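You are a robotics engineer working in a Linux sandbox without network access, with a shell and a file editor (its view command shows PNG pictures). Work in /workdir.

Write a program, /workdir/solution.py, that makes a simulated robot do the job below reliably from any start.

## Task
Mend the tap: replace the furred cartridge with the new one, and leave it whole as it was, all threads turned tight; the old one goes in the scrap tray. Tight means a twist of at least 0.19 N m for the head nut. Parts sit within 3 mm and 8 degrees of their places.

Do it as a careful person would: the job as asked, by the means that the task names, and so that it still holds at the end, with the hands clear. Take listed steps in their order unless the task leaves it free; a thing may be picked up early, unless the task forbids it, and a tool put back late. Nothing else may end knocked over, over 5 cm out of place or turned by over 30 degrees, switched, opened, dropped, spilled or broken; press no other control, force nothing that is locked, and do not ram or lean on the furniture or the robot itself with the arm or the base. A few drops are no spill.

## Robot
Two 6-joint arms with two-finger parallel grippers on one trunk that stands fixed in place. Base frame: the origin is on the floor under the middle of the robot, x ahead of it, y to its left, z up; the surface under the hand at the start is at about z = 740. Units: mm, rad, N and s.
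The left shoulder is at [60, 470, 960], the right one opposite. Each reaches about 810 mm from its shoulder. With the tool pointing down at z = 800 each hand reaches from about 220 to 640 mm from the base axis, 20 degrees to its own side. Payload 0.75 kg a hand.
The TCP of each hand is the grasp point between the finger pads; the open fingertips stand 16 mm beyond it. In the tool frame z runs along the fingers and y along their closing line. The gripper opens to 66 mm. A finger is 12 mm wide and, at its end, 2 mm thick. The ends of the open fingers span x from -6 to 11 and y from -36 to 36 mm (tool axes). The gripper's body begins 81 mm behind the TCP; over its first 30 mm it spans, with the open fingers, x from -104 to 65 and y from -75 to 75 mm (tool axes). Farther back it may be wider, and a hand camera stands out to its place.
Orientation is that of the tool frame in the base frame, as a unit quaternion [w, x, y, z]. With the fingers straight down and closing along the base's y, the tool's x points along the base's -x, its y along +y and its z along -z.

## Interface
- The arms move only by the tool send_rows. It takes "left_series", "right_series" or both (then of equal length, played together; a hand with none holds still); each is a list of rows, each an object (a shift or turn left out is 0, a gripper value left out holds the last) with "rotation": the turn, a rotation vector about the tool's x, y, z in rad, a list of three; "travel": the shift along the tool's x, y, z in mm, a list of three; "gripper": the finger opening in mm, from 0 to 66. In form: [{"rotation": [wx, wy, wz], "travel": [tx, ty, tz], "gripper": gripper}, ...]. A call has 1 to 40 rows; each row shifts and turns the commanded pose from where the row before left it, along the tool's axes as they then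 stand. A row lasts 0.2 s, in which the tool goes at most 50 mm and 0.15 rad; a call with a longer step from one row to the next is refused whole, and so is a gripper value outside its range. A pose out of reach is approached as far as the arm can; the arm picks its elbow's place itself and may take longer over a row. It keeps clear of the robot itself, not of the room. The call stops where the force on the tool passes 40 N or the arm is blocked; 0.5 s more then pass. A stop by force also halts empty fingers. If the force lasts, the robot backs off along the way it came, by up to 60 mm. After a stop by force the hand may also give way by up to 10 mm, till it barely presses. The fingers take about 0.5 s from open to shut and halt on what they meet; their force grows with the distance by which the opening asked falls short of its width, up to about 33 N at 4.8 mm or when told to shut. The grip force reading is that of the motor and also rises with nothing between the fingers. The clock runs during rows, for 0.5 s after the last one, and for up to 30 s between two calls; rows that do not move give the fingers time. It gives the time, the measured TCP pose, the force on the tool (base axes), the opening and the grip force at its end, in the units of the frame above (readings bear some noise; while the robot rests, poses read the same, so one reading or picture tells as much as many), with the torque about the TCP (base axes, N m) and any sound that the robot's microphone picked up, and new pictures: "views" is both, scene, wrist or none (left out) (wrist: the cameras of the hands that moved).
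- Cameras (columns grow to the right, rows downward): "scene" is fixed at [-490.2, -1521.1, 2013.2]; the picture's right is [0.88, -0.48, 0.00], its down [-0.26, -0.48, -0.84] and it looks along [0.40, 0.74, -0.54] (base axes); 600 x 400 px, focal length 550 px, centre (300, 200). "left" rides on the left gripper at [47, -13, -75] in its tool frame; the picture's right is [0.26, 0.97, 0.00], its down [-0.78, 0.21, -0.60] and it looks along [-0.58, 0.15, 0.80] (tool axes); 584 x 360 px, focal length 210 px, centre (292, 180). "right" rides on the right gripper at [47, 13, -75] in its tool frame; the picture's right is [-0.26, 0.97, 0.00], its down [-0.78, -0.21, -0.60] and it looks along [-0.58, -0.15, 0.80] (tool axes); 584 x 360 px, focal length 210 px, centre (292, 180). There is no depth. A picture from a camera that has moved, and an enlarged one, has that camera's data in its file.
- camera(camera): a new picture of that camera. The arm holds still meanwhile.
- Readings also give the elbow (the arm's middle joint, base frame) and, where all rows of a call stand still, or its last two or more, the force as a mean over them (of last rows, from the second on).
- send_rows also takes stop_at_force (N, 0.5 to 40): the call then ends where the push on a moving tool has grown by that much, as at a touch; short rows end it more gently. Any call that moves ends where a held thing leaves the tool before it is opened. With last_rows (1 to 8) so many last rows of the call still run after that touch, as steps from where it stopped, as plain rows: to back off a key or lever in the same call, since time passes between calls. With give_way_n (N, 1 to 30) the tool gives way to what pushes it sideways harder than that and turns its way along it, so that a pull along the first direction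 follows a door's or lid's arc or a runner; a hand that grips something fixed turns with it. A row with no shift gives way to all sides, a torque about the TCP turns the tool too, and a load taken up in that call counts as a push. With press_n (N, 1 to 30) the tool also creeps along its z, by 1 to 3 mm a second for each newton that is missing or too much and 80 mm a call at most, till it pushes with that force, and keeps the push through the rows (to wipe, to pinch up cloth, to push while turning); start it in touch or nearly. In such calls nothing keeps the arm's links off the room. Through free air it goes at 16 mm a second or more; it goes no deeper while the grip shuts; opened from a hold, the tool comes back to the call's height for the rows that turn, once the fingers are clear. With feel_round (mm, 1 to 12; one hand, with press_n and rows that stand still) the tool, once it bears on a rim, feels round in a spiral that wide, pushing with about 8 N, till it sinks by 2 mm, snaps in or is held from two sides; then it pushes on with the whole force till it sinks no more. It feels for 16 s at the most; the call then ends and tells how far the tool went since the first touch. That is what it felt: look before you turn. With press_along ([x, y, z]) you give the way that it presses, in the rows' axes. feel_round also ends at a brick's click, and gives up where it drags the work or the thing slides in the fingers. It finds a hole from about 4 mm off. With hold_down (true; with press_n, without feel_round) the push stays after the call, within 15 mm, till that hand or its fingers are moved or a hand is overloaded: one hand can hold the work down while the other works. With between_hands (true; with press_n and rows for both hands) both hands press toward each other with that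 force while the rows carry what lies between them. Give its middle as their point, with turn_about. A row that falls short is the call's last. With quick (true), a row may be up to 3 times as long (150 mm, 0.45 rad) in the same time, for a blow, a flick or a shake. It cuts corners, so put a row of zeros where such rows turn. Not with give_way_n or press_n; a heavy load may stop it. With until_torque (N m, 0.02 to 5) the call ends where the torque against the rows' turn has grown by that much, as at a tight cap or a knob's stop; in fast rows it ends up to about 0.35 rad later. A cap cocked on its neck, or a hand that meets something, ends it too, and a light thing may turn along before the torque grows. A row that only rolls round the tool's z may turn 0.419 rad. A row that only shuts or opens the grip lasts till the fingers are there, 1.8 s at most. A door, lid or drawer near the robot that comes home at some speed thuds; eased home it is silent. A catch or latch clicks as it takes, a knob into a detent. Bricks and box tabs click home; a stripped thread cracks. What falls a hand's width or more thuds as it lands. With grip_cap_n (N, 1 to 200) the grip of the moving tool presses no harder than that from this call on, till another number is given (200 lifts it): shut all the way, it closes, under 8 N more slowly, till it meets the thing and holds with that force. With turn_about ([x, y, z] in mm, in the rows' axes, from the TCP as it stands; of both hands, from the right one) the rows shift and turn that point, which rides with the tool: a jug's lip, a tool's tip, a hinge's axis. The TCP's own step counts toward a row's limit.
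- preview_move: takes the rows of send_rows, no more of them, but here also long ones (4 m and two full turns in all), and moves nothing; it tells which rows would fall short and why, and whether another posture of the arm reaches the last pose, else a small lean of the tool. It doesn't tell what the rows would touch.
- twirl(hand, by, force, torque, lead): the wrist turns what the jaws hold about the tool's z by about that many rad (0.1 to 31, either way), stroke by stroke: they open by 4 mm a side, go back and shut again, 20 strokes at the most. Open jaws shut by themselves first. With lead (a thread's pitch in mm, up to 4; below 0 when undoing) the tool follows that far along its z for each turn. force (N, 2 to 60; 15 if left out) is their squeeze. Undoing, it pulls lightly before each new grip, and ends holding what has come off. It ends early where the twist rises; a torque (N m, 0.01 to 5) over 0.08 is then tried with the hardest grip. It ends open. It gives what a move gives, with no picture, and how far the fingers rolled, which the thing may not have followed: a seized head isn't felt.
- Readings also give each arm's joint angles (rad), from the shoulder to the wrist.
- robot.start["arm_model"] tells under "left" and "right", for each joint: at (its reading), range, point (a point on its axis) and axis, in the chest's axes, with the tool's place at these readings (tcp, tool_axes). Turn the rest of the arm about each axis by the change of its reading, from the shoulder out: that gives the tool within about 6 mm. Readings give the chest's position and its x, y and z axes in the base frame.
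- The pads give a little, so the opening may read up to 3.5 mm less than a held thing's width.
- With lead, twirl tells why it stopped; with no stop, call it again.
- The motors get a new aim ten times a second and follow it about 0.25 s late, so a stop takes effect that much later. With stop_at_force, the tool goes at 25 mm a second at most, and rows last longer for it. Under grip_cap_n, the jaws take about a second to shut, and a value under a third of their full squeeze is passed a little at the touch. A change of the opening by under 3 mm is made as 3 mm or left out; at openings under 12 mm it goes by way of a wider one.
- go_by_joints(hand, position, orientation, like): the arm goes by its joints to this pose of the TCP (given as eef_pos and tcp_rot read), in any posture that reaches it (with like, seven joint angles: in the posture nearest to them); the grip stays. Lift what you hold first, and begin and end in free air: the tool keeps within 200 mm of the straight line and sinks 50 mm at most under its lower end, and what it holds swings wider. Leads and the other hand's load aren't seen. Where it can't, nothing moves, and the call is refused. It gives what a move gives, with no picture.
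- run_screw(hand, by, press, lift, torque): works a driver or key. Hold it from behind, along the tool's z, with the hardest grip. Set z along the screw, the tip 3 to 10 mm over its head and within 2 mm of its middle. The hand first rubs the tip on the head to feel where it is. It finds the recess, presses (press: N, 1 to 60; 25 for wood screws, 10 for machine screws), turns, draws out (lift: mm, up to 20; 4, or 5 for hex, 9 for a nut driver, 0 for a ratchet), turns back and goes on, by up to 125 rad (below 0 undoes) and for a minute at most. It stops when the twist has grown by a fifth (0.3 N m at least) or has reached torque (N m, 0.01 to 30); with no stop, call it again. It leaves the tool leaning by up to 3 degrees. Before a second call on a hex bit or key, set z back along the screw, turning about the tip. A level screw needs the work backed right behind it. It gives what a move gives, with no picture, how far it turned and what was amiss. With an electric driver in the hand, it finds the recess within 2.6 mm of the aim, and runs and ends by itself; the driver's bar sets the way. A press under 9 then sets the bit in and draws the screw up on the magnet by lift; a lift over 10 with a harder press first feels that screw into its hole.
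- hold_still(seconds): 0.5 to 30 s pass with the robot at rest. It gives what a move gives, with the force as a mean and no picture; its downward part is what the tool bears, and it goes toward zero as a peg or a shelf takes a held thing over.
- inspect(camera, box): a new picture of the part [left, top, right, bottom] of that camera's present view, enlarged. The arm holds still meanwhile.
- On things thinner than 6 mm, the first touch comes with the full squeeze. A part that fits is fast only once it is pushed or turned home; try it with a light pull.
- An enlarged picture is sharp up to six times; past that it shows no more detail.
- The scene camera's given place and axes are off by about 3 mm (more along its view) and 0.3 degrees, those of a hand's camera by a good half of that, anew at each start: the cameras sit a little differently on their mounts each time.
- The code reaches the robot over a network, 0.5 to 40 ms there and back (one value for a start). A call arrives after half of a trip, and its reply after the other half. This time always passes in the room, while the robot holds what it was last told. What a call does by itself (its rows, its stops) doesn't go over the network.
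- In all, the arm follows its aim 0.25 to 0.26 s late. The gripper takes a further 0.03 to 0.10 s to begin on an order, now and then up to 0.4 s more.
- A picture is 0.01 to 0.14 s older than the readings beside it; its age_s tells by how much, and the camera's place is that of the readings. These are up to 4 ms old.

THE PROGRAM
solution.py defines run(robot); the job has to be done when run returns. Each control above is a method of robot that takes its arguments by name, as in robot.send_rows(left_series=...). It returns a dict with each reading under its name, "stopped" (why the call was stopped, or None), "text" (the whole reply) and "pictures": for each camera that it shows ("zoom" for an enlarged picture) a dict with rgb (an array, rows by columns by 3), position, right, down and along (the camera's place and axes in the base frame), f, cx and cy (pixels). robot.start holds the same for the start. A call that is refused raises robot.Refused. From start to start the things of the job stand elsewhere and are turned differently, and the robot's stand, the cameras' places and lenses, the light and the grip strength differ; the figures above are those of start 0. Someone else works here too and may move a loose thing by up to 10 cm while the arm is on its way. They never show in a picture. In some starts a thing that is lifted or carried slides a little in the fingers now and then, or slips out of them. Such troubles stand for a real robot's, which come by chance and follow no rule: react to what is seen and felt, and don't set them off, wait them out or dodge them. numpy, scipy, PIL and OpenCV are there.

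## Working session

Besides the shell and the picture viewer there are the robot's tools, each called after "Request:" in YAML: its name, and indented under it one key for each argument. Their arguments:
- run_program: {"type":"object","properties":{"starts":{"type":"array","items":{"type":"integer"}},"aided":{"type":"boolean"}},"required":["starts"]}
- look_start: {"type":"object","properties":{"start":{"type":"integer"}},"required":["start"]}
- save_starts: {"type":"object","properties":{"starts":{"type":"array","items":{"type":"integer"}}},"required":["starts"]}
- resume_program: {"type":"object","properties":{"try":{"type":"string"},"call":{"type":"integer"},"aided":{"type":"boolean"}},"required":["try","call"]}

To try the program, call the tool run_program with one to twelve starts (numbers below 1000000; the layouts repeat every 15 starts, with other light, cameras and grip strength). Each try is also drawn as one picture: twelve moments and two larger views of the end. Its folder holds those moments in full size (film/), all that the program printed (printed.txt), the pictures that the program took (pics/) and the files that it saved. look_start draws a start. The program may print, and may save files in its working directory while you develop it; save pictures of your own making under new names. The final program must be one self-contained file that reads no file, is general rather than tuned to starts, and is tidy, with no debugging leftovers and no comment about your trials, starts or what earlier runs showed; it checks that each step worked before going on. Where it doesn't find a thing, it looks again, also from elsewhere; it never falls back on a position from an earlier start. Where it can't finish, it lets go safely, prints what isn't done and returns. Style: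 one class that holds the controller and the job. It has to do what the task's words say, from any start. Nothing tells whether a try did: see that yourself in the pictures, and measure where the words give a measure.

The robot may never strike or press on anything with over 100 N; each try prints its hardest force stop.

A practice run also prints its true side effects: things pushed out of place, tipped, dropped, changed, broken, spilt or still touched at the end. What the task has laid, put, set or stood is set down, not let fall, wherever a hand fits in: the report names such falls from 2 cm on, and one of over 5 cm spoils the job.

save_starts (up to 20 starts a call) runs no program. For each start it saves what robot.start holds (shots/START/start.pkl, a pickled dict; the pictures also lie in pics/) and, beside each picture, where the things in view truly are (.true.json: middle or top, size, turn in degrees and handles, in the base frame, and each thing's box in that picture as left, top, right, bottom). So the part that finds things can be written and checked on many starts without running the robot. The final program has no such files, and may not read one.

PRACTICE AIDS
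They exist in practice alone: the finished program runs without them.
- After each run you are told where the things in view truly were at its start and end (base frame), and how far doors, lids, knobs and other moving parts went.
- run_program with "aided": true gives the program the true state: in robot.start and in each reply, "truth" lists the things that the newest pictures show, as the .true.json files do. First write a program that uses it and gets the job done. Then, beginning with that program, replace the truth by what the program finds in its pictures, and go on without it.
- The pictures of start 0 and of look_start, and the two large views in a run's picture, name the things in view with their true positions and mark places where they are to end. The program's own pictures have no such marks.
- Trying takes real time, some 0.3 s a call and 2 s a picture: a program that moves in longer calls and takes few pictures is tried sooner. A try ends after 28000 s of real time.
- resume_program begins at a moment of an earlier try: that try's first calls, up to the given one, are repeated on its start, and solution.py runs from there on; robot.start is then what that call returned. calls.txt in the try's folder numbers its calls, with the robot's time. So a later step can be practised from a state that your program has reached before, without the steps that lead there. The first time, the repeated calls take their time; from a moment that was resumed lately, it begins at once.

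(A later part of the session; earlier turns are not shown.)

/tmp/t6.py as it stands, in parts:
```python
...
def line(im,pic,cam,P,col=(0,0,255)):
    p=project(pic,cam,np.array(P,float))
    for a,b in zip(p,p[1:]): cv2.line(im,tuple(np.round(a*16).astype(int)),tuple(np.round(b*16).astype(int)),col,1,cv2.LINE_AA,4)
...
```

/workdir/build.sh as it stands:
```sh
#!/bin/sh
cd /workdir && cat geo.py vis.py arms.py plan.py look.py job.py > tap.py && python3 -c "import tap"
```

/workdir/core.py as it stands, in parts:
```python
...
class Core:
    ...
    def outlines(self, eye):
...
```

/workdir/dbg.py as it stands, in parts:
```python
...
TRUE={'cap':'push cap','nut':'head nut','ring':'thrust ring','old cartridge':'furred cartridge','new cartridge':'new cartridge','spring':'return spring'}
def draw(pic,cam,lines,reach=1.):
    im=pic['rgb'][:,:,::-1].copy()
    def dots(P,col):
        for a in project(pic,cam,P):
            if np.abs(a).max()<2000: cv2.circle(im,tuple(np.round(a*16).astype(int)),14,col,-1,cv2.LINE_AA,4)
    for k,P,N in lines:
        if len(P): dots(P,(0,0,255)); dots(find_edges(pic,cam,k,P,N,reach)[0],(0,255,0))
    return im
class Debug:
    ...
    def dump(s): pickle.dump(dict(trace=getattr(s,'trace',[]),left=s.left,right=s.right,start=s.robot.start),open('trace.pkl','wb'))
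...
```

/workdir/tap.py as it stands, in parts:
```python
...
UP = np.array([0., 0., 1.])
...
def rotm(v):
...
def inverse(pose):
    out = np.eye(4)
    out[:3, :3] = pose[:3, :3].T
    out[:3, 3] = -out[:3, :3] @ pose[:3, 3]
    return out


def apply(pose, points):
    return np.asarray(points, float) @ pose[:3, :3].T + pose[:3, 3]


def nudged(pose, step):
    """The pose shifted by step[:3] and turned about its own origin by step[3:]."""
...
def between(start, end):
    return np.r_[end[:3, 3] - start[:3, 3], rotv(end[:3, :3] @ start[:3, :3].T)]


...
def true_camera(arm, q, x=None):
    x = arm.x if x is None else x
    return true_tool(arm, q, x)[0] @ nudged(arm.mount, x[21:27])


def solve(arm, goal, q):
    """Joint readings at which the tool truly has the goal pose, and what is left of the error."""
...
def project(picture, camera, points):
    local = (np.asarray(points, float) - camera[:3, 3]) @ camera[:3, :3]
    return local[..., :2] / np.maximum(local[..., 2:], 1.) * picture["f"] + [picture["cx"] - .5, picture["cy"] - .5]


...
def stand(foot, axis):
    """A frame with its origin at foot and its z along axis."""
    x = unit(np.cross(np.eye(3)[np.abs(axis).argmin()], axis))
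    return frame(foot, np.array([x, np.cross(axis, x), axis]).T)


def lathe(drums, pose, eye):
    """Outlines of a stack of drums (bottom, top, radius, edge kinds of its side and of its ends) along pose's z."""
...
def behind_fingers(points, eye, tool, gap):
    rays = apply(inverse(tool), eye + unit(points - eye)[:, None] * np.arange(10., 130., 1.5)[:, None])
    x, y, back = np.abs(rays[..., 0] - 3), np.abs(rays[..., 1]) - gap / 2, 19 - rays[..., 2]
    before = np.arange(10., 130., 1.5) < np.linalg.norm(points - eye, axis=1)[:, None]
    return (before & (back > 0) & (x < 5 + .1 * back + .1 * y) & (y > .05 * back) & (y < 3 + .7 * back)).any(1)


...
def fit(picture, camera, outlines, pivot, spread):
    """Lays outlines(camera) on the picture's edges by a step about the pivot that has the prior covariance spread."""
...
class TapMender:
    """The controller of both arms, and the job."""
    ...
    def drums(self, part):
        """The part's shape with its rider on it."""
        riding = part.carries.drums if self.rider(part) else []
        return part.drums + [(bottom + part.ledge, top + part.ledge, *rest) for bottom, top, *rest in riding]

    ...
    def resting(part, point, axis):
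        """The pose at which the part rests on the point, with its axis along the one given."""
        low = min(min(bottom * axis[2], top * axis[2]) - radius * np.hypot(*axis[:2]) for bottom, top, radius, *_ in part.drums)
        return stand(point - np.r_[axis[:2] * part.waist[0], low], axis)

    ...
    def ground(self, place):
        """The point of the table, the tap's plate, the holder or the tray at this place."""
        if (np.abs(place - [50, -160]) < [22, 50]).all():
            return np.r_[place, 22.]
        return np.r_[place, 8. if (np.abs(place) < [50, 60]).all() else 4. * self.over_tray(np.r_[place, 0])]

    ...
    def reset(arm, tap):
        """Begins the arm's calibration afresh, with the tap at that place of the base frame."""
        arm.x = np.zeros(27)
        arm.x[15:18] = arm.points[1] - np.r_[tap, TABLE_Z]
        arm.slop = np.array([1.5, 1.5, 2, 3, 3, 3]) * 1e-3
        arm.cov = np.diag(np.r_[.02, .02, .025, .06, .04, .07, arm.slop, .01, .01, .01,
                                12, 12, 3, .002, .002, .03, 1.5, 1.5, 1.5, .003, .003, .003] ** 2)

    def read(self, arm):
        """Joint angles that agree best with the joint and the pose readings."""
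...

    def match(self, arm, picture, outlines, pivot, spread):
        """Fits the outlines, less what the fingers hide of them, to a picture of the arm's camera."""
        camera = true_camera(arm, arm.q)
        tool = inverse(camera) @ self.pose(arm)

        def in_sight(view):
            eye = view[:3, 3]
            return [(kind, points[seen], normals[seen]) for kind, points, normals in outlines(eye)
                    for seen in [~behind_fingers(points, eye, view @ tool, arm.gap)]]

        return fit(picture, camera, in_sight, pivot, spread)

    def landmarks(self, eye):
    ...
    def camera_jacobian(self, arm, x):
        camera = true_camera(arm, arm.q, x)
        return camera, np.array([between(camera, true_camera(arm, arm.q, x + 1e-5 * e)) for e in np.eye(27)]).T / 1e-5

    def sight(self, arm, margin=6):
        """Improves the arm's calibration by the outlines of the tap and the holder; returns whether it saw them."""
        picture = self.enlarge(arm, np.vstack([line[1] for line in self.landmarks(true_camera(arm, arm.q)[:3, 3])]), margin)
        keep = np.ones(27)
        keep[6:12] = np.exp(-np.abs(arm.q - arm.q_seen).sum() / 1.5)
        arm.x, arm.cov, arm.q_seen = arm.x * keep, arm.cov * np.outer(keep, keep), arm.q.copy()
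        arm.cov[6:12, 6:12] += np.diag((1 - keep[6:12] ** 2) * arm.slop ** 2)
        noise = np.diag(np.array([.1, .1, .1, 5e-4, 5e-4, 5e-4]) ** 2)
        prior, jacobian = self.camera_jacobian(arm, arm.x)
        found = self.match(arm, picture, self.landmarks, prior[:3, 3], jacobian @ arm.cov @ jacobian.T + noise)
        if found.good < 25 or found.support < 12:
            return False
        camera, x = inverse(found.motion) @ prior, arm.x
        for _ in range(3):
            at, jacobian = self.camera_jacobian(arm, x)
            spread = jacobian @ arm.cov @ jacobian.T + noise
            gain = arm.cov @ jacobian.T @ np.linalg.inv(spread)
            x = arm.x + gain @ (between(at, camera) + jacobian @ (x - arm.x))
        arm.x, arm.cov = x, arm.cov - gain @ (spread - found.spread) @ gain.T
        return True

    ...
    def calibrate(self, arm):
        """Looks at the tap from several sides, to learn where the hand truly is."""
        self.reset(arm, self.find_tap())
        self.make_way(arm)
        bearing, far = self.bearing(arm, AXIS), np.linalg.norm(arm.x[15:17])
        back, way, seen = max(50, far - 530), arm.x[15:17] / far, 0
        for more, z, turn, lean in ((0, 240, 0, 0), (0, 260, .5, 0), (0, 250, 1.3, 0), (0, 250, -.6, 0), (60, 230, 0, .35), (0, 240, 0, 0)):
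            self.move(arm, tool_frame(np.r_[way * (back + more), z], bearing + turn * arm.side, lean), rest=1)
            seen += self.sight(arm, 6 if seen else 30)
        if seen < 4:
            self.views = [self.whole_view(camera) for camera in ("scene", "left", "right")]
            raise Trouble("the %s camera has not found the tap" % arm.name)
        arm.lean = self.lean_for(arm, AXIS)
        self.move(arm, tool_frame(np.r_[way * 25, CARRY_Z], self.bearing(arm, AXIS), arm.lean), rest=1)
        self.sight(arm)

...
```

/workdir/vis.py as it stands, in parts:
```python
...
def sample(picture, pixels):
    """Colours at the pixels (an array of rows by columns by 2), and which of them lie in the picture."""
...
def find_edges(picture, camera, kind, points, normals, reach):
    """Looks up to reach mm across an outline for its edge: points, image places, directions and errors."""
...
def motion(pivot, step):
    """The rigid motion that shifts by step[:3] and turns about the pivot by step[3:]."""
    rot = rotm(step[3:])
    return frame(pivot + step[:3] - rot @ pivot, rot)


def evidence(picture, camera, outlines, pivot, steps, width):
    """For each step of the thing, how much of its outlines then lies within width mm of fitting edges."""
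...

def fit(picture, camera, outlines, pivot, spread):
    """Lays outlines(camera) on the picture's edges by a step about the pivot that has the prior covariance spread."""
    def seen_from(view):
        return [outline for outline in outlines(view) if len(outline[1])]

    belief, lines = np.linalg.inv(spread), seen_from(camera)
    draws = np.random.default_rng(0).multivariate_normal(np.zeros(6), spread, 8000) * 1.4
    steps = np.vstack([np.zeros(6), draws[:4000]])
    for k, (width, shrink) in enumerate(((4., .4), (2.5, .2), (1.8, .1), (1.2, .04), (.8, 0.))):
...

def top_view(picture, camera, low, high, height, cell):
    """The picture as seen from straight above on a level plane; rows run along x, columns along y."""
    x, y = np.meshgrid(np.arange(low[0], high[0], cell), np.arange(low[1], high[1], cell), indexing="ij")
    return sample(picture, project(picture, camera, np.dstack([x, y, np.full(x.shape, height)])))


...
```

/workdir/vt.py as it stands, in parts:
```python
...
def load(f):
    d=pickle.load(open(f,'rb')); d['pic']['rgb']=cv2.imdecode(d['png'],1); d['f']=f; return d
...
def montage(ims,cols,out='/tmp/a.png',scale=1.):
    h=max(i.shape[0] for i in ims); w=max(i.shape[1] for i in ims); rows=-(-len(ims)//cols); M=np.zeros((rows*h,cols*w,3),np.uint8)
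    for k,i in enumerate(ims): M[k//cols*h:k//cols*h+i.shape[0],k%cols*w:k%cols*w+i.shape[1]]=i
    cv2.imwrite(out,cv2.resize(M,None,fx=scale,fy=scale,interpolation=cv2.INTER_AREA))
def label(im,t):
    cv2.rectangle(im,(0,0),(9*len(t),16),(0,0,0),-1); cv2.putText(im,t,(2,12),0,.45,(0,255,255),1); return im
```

View /tmp/a.png

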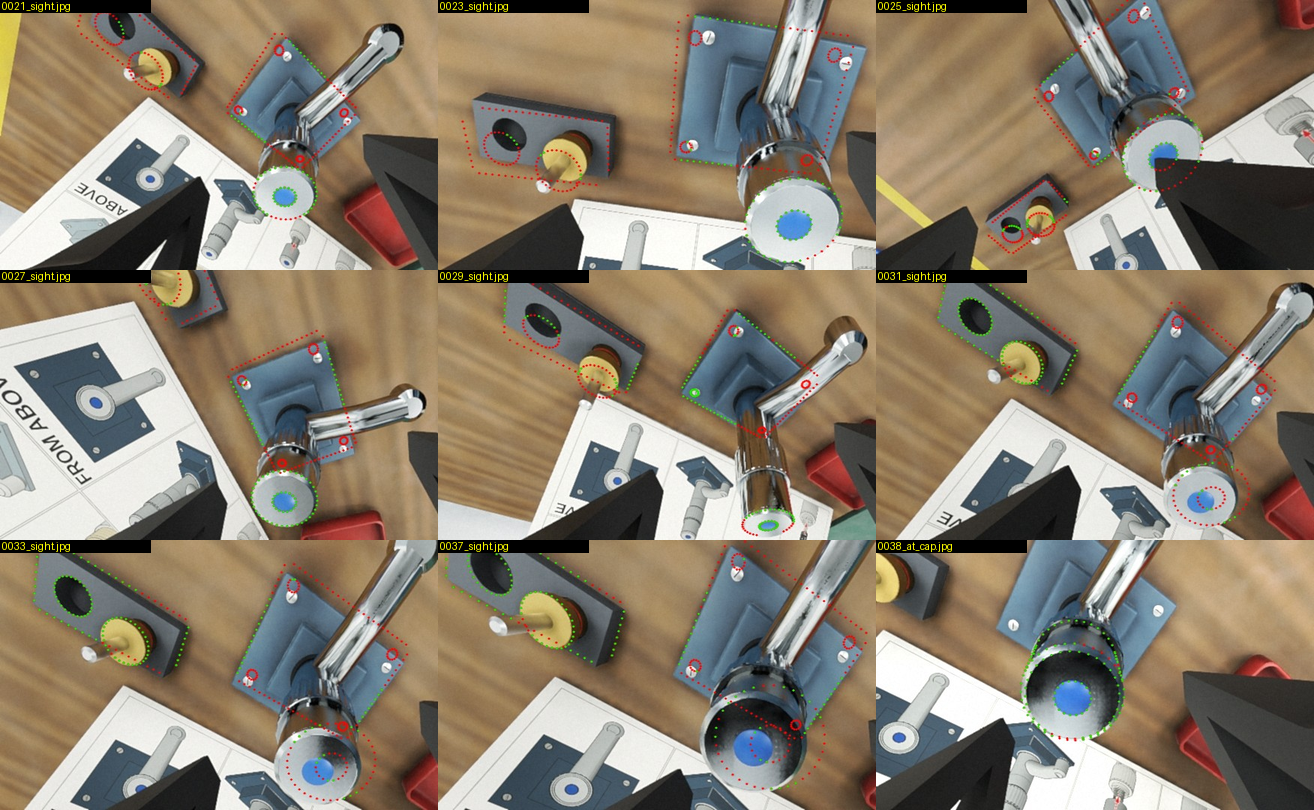

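```bash
cd /workdir && cat > mkb1.py <<'E'
# benchmark set: first sights, with the camera pose under the finished calibration
import glob,pickle,zlib,sys
from tap import *
out=[]
for r in sorted(glob.glob('runs/02[2-7]_*')):
    try: T=pickle.load(open(r+'/trace.pkl','rb'))
    except Exception: continue
    tr={t['n']:t for t in T['trace']}
    for name in('left','right'):
        fs=[f for f in sorted(glob.glob(r+'/shots/*sight*'))[:16] if pickle.load(open(f,'rb'))['arm']==name][:7]
        if len(fs)<7 or (r.endswith('027_start0') and name=='right'): continue
        n0,n1=[int(f.split('/')[-1][:4]) for f in(fs[0],fs[-1])]
        arm=getattr(SimpleNamespace(**T),name); q=tr[n0]['q'+name[0]]; x=tr[n1+1]['x'+name[0]]
        s=TapMender.__new__(TapMender); a=SimpleNamespace(**vars(arm)); a.q=q; TapMender.reset(a,np.zeros(2)); cam,Jc=s.camera_jacobian(a,x)
        d=pickle.load(open(fs[0],'rb'))
        out.append(dict(f=fs[0],true=cam,spread=Jc@a.cov@Jc.T,tool=inverse(d['cam'])@d['tool'],prior=d['cam']))
pickle.dump(out,open('b1.pkl','wb')); print(len(out))
import numpy as np
m=[between(o['prior'],o['true']) for o in out]; print(np.round([np.sqrt(e@np.linalg.solve(o['spread'],e)) for e,o in zip(m,out)],1)); print(np.degrees(np.std(m,0)[3:]),np.std(m,0)[:3])
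E
python3 mkb1.py
cat > b1.py <<'E'
import sys,pickle,time,numpy as np,cv2
import tap; from tap import *
from multiprocessing import Pool
cv2.setNumThreads(1)
B=pickle.load(open('b1.pkl','rb'))
start=pickle.load(open('shots/0/start.pkl','rb'))
s=TapMender(SimpleNamespace(start=start))
def one(k):
    o=B[k%len(B)]; d=pickle.load(open(o['f'],'rb')); pic=dict(d['pic'],rgb=cv2.imdecode(d['png'],1))
    e=np.random.default_rng(k).multivariate_normal(np.zeros(6),o['spread'])*1.15
    prior=o['prior'] if k<len(B) else nudged(o['true'],e)
    def sight(view):
        eye=view[:3,3]
        return [(kind,p[m],n[m]) for kind,p,n in s.landmarks(eye) for m in [~behind_fingers(p,eye,view@o['tool'],66)]]
    t=time.time(); f=fit(pic,prior,sight,prior[:3,3],o['spread']); t=time.time()-t
    view=inverse(f.motion)@prior; P=np.array([[0,0,180],[50,-185,22],[-50,60,8],[50,60,8],[-50,-60,8]])
    err=np.abs(project(pic,view,P)-project(pic,o['true'],P)).max()/pic['f']*300
    return err,f.good,f.support,getattr(f,'whole',0),t
if __name__=='__main__':
    R=np.array(Pool(2).map(one,range(len(B)*int(sys.argv[1]))))
    ok=R[:,0]<3.5; np.set_printoptions(precision=2,suppress=True,linewidth=200)
    print('ok',ok.mean(),'real priors',ok[:len(B)].mean(),'time',R[:,4].mean()); print('ok pct 0,2,10,50',np.percentile(R[ok,1:4],[0,2,10,50],axis=0).T); print('bad',R[~ok][np.argsort(-R[~ok,1])][:14,:4].round(2).tolist())
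E
OMP_NUM_THREADS=1 python3 b1.py 4
```

```text
56
[2.4 1.6 1.4 1.2 1.  1.6 1.3 2.1 2.1 1.3 2.6 1.9 1.1 2.4 2.6 1.9 1.7 1.1
 2.4 1.1 1.6 1.6 2.  1.4 2.3 1.9 2.6 1.5 2.1 0.8 1.7 2.  1.  2.  2.4 2.1
 2.3 1.4 1.7 1.3 1.3 1.  2.3 1.9 1.7 2.5 2.6 1.4 1.4 2.  1.1 1.6 1.1 2.1
 1.6 2. ]
[2.18015449 2.2771259  2.99471617] [ 7.64937703 11.16660539  2.39769202]
ok 0.9151785714285714 real priors 0.9642857142857143 time 0.5240184441208839
ok pct 0,2,10,50 [[ 92.   106.96 146.6  208.  ]
 [ 21.07  34.72  44.21  77.33]
 [  0.     0.     0.     0.  ]]
bad [[4.64, 119.0, 19.73, 0.0], [5.02, 96.0, 21.02, 0.0], [13.29, 94.0, 25.72, 0.0], [5.65, 82.0, 42.78, 0.0], [4.2, 72.0, 29.35, 0.0], [5.09, 70.0, 50.84, 0.0], [4.86, 68.0, 25.0, 0.0], [6.19, 62.0, 15.79, 0.0], [24.91, 58.0, 38.75, 0.0], [23.62, 55.0, 51.25, 0.0], [12.2, 52.0, 36.25, 0.0], [23.39, 51.0, 44.59, 0.0], [10.86, 50.0, 43.34, 0.0], [18.62, 46.0, 43.76, 0.0]]
```

```bash
cd /workdir && python3 - <<'E'
v=open('vis.py').read()
a=v.index('def fit('); b=v.index('def top_view')
v=v[:a]+'''def rough_step(picture, camera, lines, pivot, spread, around, chance):
    """The step near the one given that lays most of the lines on fitting edges, by ever finer random trials."""
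    belief, draws = np.linalg.inv(spread), chance.multivariate_normal(np.zeros(6), spread, 7000) * 1.4
    steps = around + np.vstack([np.zeros(6), draws[:3000]])
    for k, (width, shrink) in enumerate(((4., .4), (2.5, .2), (1.8, .1), (1.2, .04), (.8, 0.))):
        score = evidence(picture, camera, lines, pivot, steps, width) - .2 * (steps @ belief * steps).sum(1)
        best = steps[np.argsort(-score)[:20]]
        steps = np.vstack([best, np.repeat(best, 40, 0) + shrink * draws[3000 + 800 * k:][:800]])
    return steps[0]


def refine(picture, camera, outlines, pivot, spread, step, reaches):
    """Improves the step by the edges found within ever smaller reaches of the outlines, and rates the result."""
    belief, information, good = np.linalg.inv(spread), np.zeros((6, 6)), 0
    for reach in reaches:
        view = inverse(motion(pivot, step)) @ camera
        lines = outlines(view)
        if not lines:
            break
        points, places, normals, errors = map(np.concatenate, zip(*(find_edges(picture, view, *line, reach) for line in lines)))
        loose = 2 * max(1., reach / 1.5, reach - 1.5)
        for _ in range(4):
            moved = apply(motion(pivot, step), points)
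            local = (moved - camera[:3, 3]) @ camera[:3, :3]
            flat = local[:, :2] / local[:, 2:]
            miss = ((flat - places) * normals).sum(1) / errors
            pull = np.c_[normals, -(flat * normals).sum(1)] @ camera[:3, :3].T / (local[:, 2] * errors)[:, None]
            jacobian = np.c_[pull, np.cross(moved - pivot - step[:3], pull)]
            weight = (loose * (1 + (miss / loose) ** 2)) ** -2
            information = jacobian.T @ (jacobian * weight[:, None])
            step = step - np.linalg.solve(information + belief, jacobian.T @ (weight * miss) + belief @ step)
        good = int((np.abs(miss) < 2).sum())
    telling = [line for line in lines if line[0] != "any"]
    support = evidence(picture, camera, telling, pivot, step[None], .8)[0]
    in_view = sum(sample(picture, project(picture, view, line[1])[None])[1].sum() for line in lines)
    return SimpleNamespace(step=step, motion=motion(pivot, step), spread=np.linalg.inv(information + belief), good=good, support=support,
                           whole=good / (in_view + 5), share=support / (sum(len(line[1]) for line in telling) + 5))


def fit(picture, camera, outlines, pivot, spread, rounds=1):
    """Lays outlines(camera) on the picture's edges by a step about the pivot that has the prior covariance spread."""
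    def seen_from(view):
        return [outline for outline in outlines(view) if len(outline[1])]

    chance, fits, around = np.random.default_rng(0), [], np.zeros(6)
    for k in range(rounds):
        step = rough_step(picture, camera, seen_from(camera), pivot, spread * (.3 if k % 2 else 1), around * (k % 2), chance)
        for wide in ((), (7., 4.))[:rounds]:
            fits.append(refine(picture, camera, seen_from, pivot, spread, step, wide + (2.5, 1.5, 1., 1.)))
        best = max(fits, key=lambda found: found.good + found.support)
        around = best.step
    return best


'''+v[b:]
open('vis.py','w').write(v)
b=open('b1.py').read().replace("o['spread']); t=","o['spread'],int(sys.argv[2])); t=")
open('b1.py','w').write(b)
E
./build.sh; for r in 1 2 4; do OMP_NUM_THREADS=1 python3 b1.py 3 $r; done
```

```text
ok 0.9285714285714286 real priors 0.9285714285714286 time 0.5122246642907461
ok pct 0,2,10,50 [[ 58.    82.2  146.5  208.  ]
 [ 22.22  26.99  41.57  77.08]
 [  0.21   0.27   0.49   0.67]]
bad [[4.7, 92.0, 20.94, 0.3], [3.68, 85.0, 38.12, 0.41], [6.22, 85.0, 48.93, 0.27], [16.41, 80.0, 37.67, 0.26], [9.08, 73.0, 41.62, 0.36], [6.21, 71.0, 41.71, 0.36], [18.68, 67.0, 16.91, 0.22], [14.18, 62.0, 47.15, 0.31], [20.65, 60.0, 39.78, 0.2], [13.82, 58.0, 41.04, 0.19], [27.2, 58.0, 7.99, 0.28], [39.06, 28.0, 27.42, 0.09]]
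ok 0.9821428571428571 real priors 1.0 time 1.1742403947171711
ok pct 0,2,10,50 [[104.   117.   142.4  208.  ]
 [ 22.13  25.36  41.6   77.8 ]
 [  0.34   0.38   0.5    0.67]]
bad [[9.33, 87.0, 16.65, 0.28], [8.63, 86.0, 16.2, 0.41], [35.53, 69.0, 32.35, 0.22]]
ok 0.9940476190476191 real priors 1.0 time 2.445811935833522
ok pct 0,2,10,50 [[104.   117.   139.   208.  ]
 [ 22.13  25.44  41.59  77.56]
 [  0.34   0.38   0.51   0.67]]
bad [[35.57, 69.0, 32.67, 0.22]]
```

```bash
cd /workdir && cat > /tmp/a.py <<'E'
exec(open('/workdir/vt.py').read())
ims=[]
for r in('027_start1','027_start2','027_start4','027_start7'):
    fs=sorted(glob.glob(f'runs/{r}/shots/*survey*'))
    for k in(0,3,5): ims.append(label(load(fs[k])['pic']['rgb'][:,:,::-1].copy(),fs[k][9:-11].replace('/shots/',' ')))
montage(ims,3,scale=.85)
E
python3 /tmp/a.py
```

```text
(no output)
```

View /tmp/a.png

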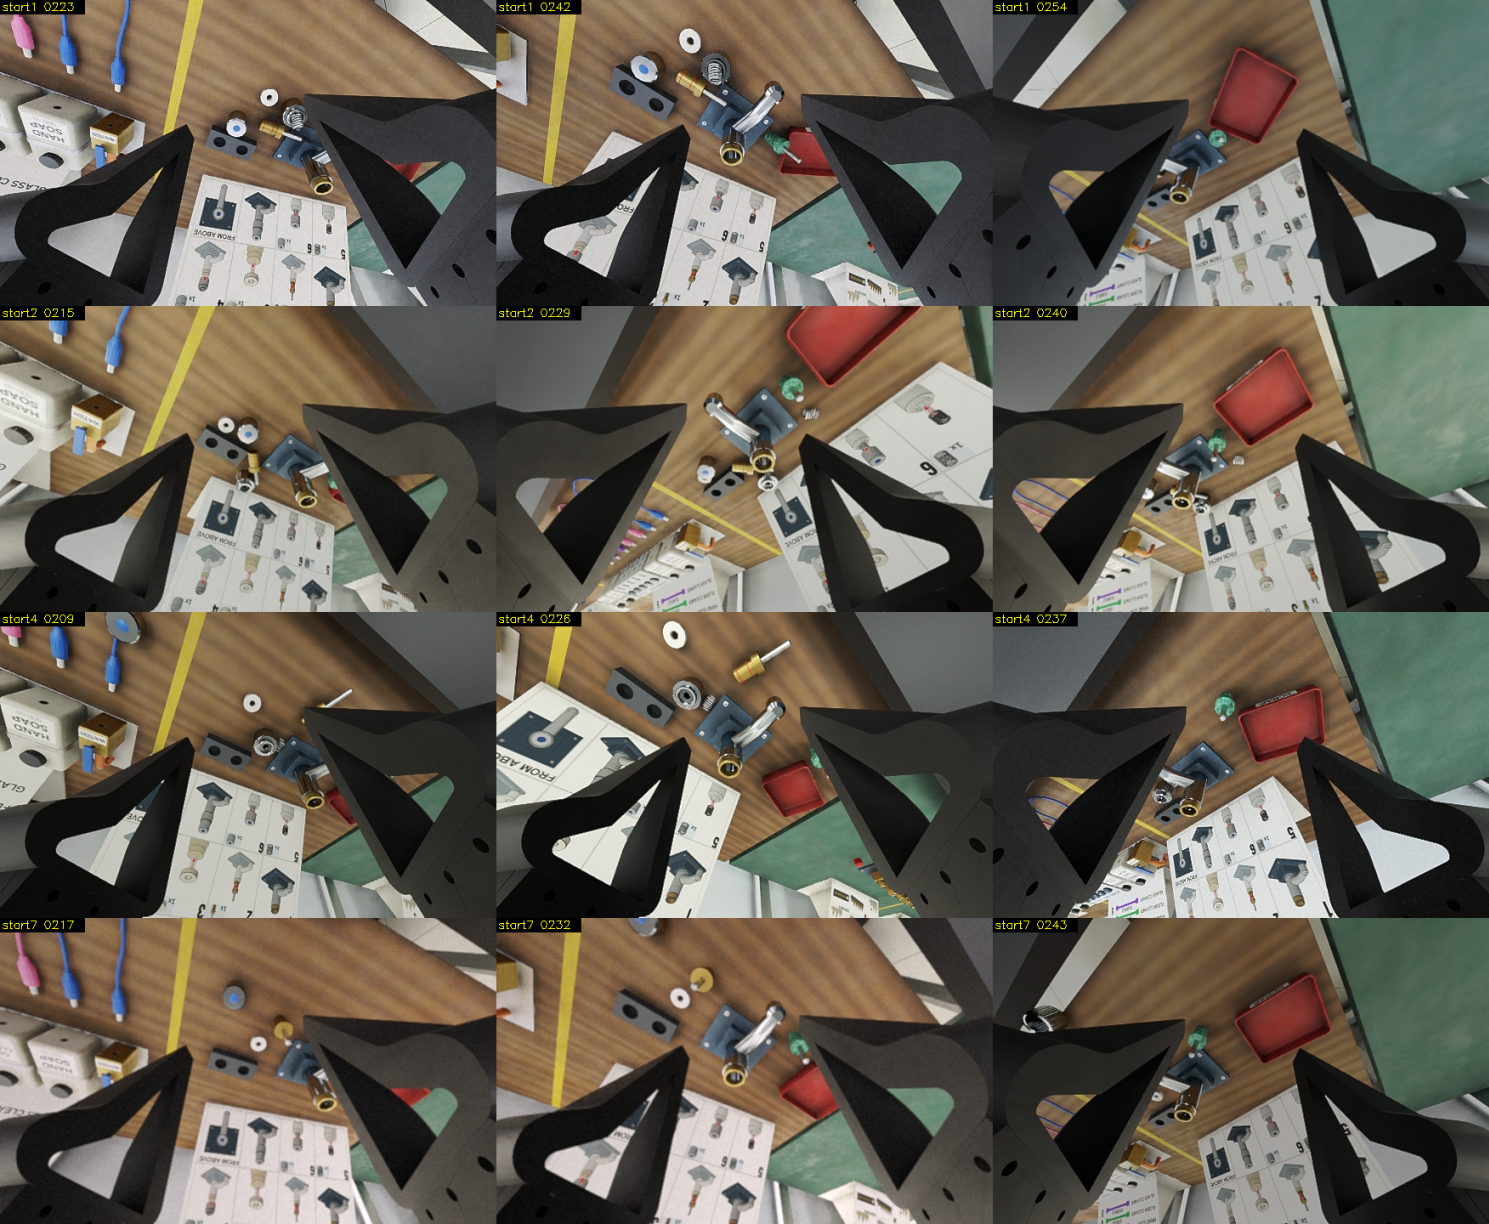

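```bash
cd /workdir && cat > /tmp/a.py <<'E'
exec(open('/workdir/vt.py').read())
ims=[]
for r in('027_start1','027_start2','027_start4'):
    for n in('cand_new','cand_nut','cand_spr','cand_old'):
        fs=sorted(glob.glob(f'runs/{r}/shots/*{n}*'))
        for f in fs[:1]+fs[-1:]:
            im=load(f)['pic']['rgb'][:,:,::-1]; ims.append(label(im[30:330,142:442].copy(),f[13:-4].replace('/shots/',' ')))
montage(ims,6,scale=.8)
E
python3 /tmp/a.py
```

```text
(no output)
```

View /tmp/a.png

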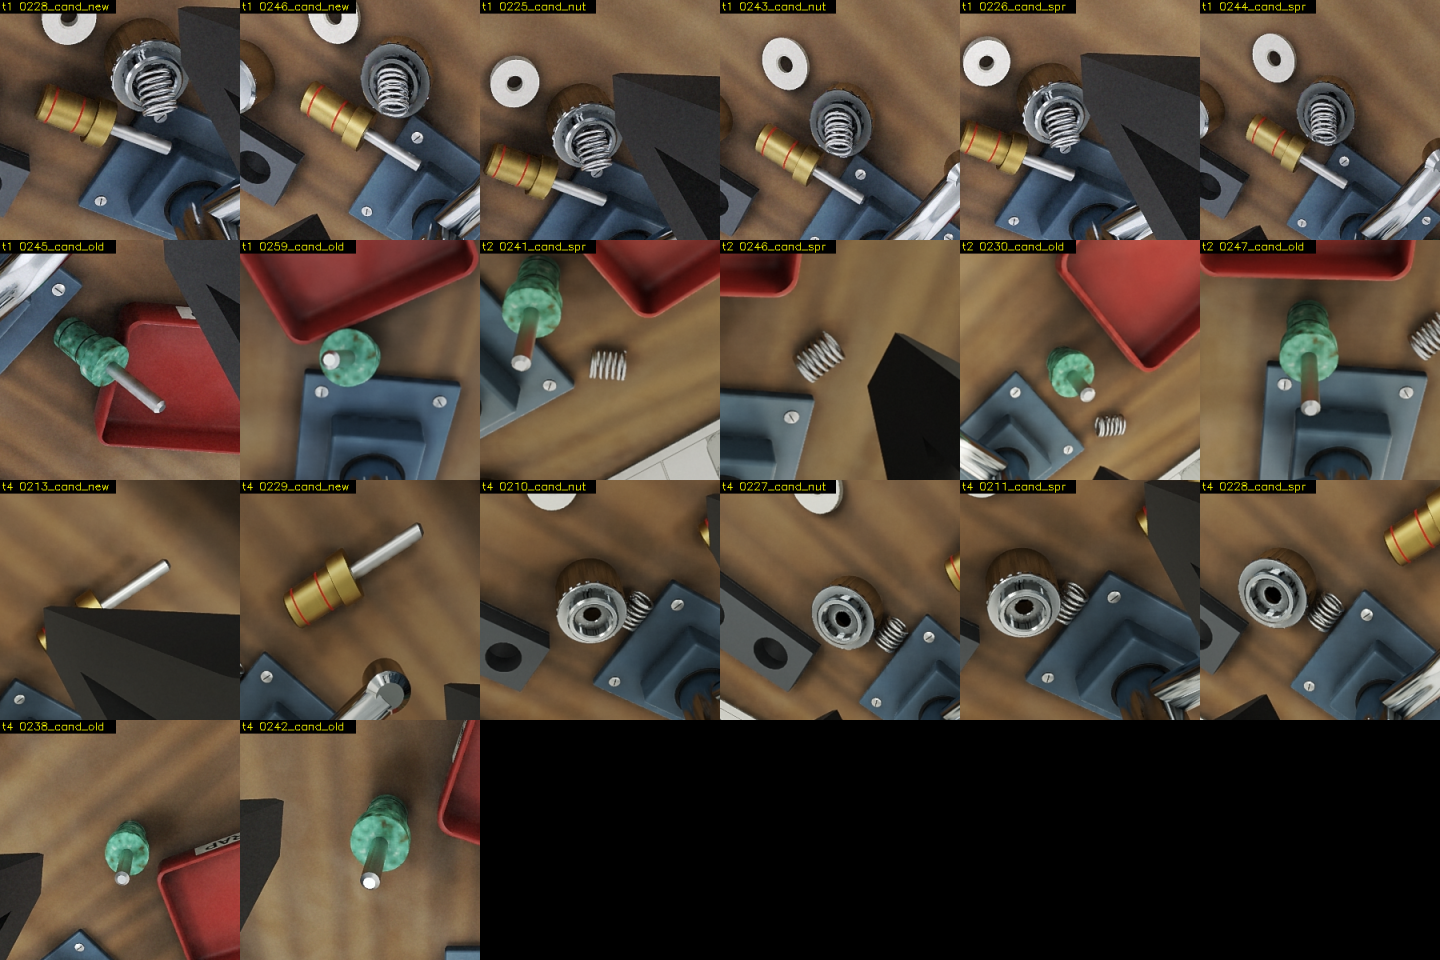

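```bash
cd /workdir && python3 - <<'E'
v=open('vis.py').read()
v=v.replace("def fit(picture, camera, outlines, pivot, spread, rounds=1):","def fit(picture, camera, outlines, pivot, spread, chance, rounds=1):")
v=v.replace("    chance, fits, around = np.random.default_rng(0), [], np.zeros(6)\n","    fits, around = [], np.zeros(6)\n")
open('vis.py','w').write(v)
l=open('look.py').read()
l=l.replace("def match(self, arm, picture, outlines, pivot, spread):","def match(self, arm, picture, outlines, pivot, spread, rounds=1):")
l=l.replace("return fit(picture, camera, in_sight, pivot, spread)","return fit(picture, camera, in_sight, pivot, spread, self.chance, rounds)")
l=l.replace("def sight(self, arm, margin=6):","def sight(self, arm, first=False):")
l=l.replace("""        picture = self.enlarge(arm, np.vstack([line[1] for line in self.landmarks(true_camera(arm, arm.q)[:3, 3])]), margin)
""","""        outlines = self.landmarks(true_camera(arm, arm.q)[:3, 3])
        picture = self.enlarge(arm, np.vstack([line[1] for line in outlines]), 30 if first else 6)
""")
l=l.replace("jacobian @ arm.cov @ jacobian.T + noise)\n        if found.good < 25 or found.support < 12:","jacobian @ arm.cov @ jacobian.T + noise, 5 if first else 2)\n        if found.good < 25 or found.whole < (.36 if arm.hold is None else .25):")
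l=l.replace("self.sight(arm, 6 if seen else 30)","self.sight(arm, not seen)")
open('look.py','w').write(l)
b=open('b1.py').read().replace("o['spread'],int(","o['spread'],np.random.default_rng(k),int(")
open('b1.py','w').write(b)
E
./build.sh
cat > off.py <<'E'
# offline stand-in: a TapMender whose arm sees a saved shot
import glob,pickle,sys,time,re,numpy as np,cv2,tap
from tap import *
from dbg import draw,TRUE
cv2.setNumThreads(1)
np.set_printoptions(precision=1,suppress=True,linewidth=200)
START=pickle.load(open('/workdir/shots/0/start.pkl','rb'))
def load(f):
    d=pickle.load(open(f,'rb')); d['pic']['rgb']=cv2.imdecode(d['png'],1); d['f']=f; return d
tap.true_camera=lambda arm,q,x=None: arm.cam
class Off(TapMender):
    def __init__(s,d):
        super().__init__(SimpleNamespace(start=START)); s.d=d; s.arm=a=getattr(s,d['arm']); a.cam=d['cam']; a.gap=d['gap']
        for q in s.parts: q.pose,q.placed=d['parts'][q.name][:2]
        s.tray=d['tray'] if np.ndim(d['tray'])==2 else None; s.part={q.name[:3]:q for q in s.parts}
        if d['origin'] is not None:
            for b in s.arms: b.x[15:17]=b.points[1,:2]-d['origin'][:2]
    def pose(s,arm): return s.d['tool']
    def enlarge(s,*a,**k): return s.d['pic']
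    def whole_view(s,*a): return s.d['pic']
    def true(s,part):
        for t in s.d['truth'] or []:
            if t['name']==TRUE[part.name]: return np.array(t['centre'])-s.d['origin'],t['tilt'],t['yaw']
    def overlay(s,part,pose): return draw(s.d['pic'],s.d['cam'],lathe(s.drums(part),pose,s.d['cam'][:3,3]))
def montage(ims,cols,out='/tmp/a.png',scale=1.):
    h=max(i.shape[0] for i in ims); w=max(i.shape[1] for i in ims); rows=-(-len(ims)//cols); M=np.zeros((rows*h,cols*w,3),np.uint8)
    for k,i in enumerate(ims): M[k//cols*h:k//cols*h+i.shape[0],k%cols*w:k%cols*w+i.shape[1]]=i
    cv2.imwrite(out,cv2.resize(M,None,fx=scale,fy=scale,interpolation=cv2.INTER_AREA))
def label(im,t):
    im=np.ascontiguousarray(im); cv2.rectangle(im,(0,0),(8*len(t),16),(0,0,0),-1); cv2.putText(im,t,(2,12),0,.42,(0,255,255),1); return im
E
cat > b2.py <<'E'
from off import *
from multiprocessing import Pool
def guesses(s,part,eye,spot):
    axes=[(UP,.1)]+[(-UP,.1)]*(part in(s.cap,s.nut)) if False else [(UP,.1)]+[(-UP,.1)]*(part is s.cap or part is s.nut)
    for tilt,n in ((1.52,12),(.65,6)):
        if tilt>1 or part.name[:3] in('old','new','spr'): axes+=[(rotm(UP*2*np.pi*k/n)@[np.sin(tilt),0,np.cos(tilt)],.2) for k in range(n)]
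    for axis,w in axes:
        pose=s.resting(part,s.ground(spot[:2]),axis); z=apply(pose,UP*part.waist[0])[2]
        p=eye+(spot-eye)*(eye[2]-z)/(eye[2]-spot[2])
        yield s.resting(part,s.ground(p[:2]),axis),w
def one(a):
    f,name=a; s=Off(load(f)); own=s.part[f[-7:-4]]; part=s.part[name]; t=s.true(own)
    if t is None: return
    for k,q in enumerate(s.parts): q.pose=stand([500,k*100,0],UP)
    spot=t[0]+np.r_[np.random.default_rng(len(f)).normal(0,6,2),0]; eye=s.d['cam'][:3,3]; R=[]; t0=time.time()
    for pose,w in guesses(s,part,eye,spot):
        r=s.match(s.arm,s.d['pic'],lambda e:lathe(part.drums,pose,e),apply(pose,UP*part.waist[0]),np.diag([10,10,3,w*.7,w*.7,w])**2); R.append((r.good+r.support,r,r.motion@pose))
    R.sort(key=lambda r:-r[0]); _,r,pose=R[0]; H=max(d[1] for d in part.drums)
    err=apply(pose,UP*H/2)-t[0]; tilt=np.degrees(np.arccos(np.clip(pose[2,2],-1,1)))
    txt=f"{f[14:-4].replace('/shots/',' ').replace('cand_','')} {name} g{r.good} w{r.whole:.2f} s{r.share:.2f}"
    return txt+f" err={err} tilt {tilt:.0f}/{t[1]} t={time.time()-t0:.1f}",label(s.overlay(part,pose)[50:310,162:422],txt[1:]),own is part,np.linalg.norm(err),r.whole,r.share,r.good
if __name__=='__main__':
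    fs=sorted(glob.glob('runs/027_*/shots/*cand_'+sys.argv[1]+'*'))
    R=[r for r in Pool(2).map(one,[(f,sys.argv[2] if len(sys.argv)>2 else f[-7:-4]) for f in fs]) if r]
    for r in R: print(r[0])
    montage([r[1] for r in R][:24],6,scale=.85)
E
OMP_NUM_THREADS=1 python3 b2.py '[ns]' | cut -c1-110
```

```text
1 0225_nut nut g72 w0.57 s0.37 err=[-1.  -1.   3.1] tilt 2/0 t=2.7
1 0226_spr spr g19 w0.73 s0.00 err=[  8.8  15.9 -39.3] tilt 83/50 t=1.1
1 0228_new new g47 w0.33 s0.21 err=[ 0.3  0.  -4. ] tilt 85/84 t=4.9
1 0236_nut nut g79 w0.59 s0.43 err=[-1.5  0.7  3.9] tilt 1/0 t=2.8
1 0237_spr spr g18 w0.69 s0.00 err=[ 14.5   2.8 -34.1] tilt 36/50 t=0.6
1 0239_new new g48 w0.52 s0.21 err=[ 9.3 -0.2  0.9] tilt 89/84 t=4.1
1 0243_nut nut g80 w0.61 s0.48 err=[-0.6  0.4  1.8] tilt 1/0 t=2.6
1 0244_spr spr g20 w0.77 s0.00 err=[ 10.4  -0.2 -38.3] tilt 96/50 t=0.6
1 0246_new new g63 w0.44 s0.00 err=[ 1.3  0.1 -2.5] tilt 78/84 t=4.0
2 0241_spr spr g17 w0.65 s0.00 err=[ 4.3 -4.   0.1] tilt 82/90 t=0.8
2 0246_spr spr g17 w0.65 s0.00 err=[-0.5  1.4  0.5] tilt 90/90 t=0.9
4 0210_nut nut g78 w0.58 s0.53 err=[-2.3 -2.7  3.2] tilt 1/0 t=2.7
4 0211_spr spr g18 w0.69 s0.00 err=[-0.7  0.2  0.6] tilt 89/90 t=0.7
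4 0213_new new g24 w0.41 s0.29 err=[ 3.3  7.6 -0.4] tilt 88/84 t=2.0
4 0220_nut nut g72 w0.54 s0.54 err=[-1.8 -0.6  3.3] tilt 2/0 t=2.2
4 0221_spr spr g17 w0.65 s0.00 err=[ 2.5 -0.7  0.4] tilt 87/90 t=0.5
4 0223_new new g47 w0.41 s0.00 err=[-0.5 -0.2 -1.2] tilt 76/84 t=4.3
4 0227_nut nut g83 w0.62 s0.55 err=[-0.3 -0.8  3.2] tilt 1/0 t=2.5
4 0228_spr spr g16 w0.62 s0.00 err=[8.9 8.3 0.6] tilt 91/90 t=0.7
4 0229_new new g49 w0.36 s0.21 err=[ 0.5 -6.9 -2.4] tilt 86/84 t=4.4
7 0220_new new g92 w0.68 s0.58 err=[ 0.3  0.5 -0.8] tilt 0/0 t=4.8
7 0229_new new g95 w0.74 s0.58 err=[ 0.1  0.7 -0.5] tilt 0/0 t=4.5
7 0234_new new g90 w0.72 s0.59 err=[ 0.2  0.4 -0.9] tilt 0/0 t=5.3
```

View /tmp/a.png

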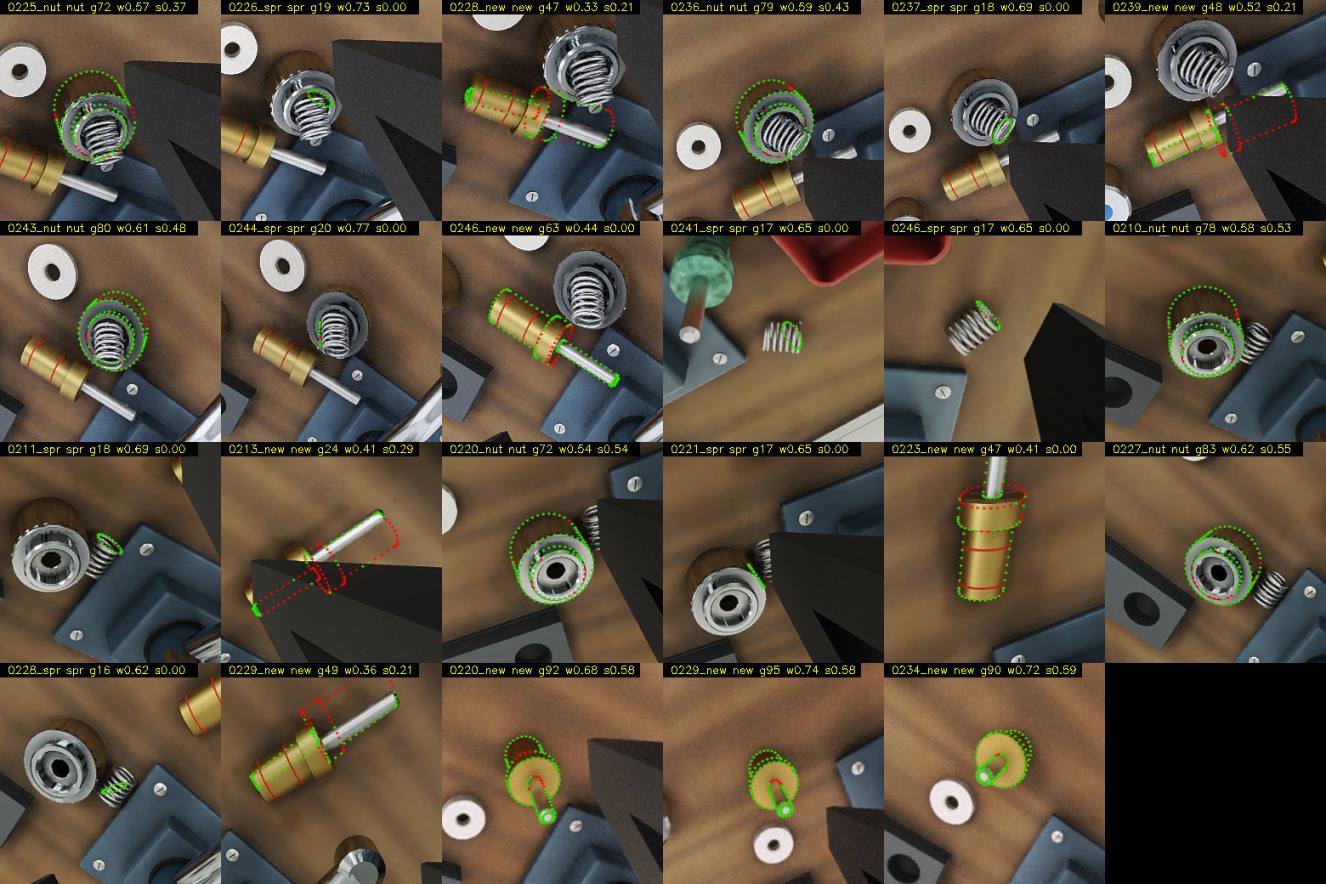

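```bash
cd /workdir && cat > /tmp/a.py <<'E'
from off import *
ims=[]
def crop(s,c,half=22):
    pic,cam=s.d['pic'],s.d['cam']; u=project(pic,cam,c); k=pic['f']/((c-cam[:3,3])@cam[:3,2]); w=int(half*k)
    return cv2.resize(cv2.getRectSubPix(pic['rgb'][:,:,::-1].copy(),(2*w,2*w),(float(u[0]),float(u[1]))),(440,440),interpolation=cv2.INTER_CUBIC)
for f in ['runs/027_start2/shots/0241_cand_spr.pkl','runs/027_start2/shots/0246_cand_spr.pkl','runs/027_start4/shots/0228_cand_spr.pkl']:
    s=Off(load(f)); ims.append(crop(s,s.true(s.spring)[0]))
for f in sorted(glob.glob('runs/025_start9/shots/*at_nut*'))[1:3]+sorted(glob.glob('runs/025_start13/shots/*at_nut*'))[2:3]:
    s=Off(load(f)); ims.append(crop(s,apply(s.spring.pose,UP*11)))
for im in ims:
    for k in range(0,440,50): cv2.line(im,(k,430),(k,440),(0,255,255),1)
montage(ims,3)
E
cp /tmp/a.py _t.py; python3 _t.py
```

```text
(no output)
```

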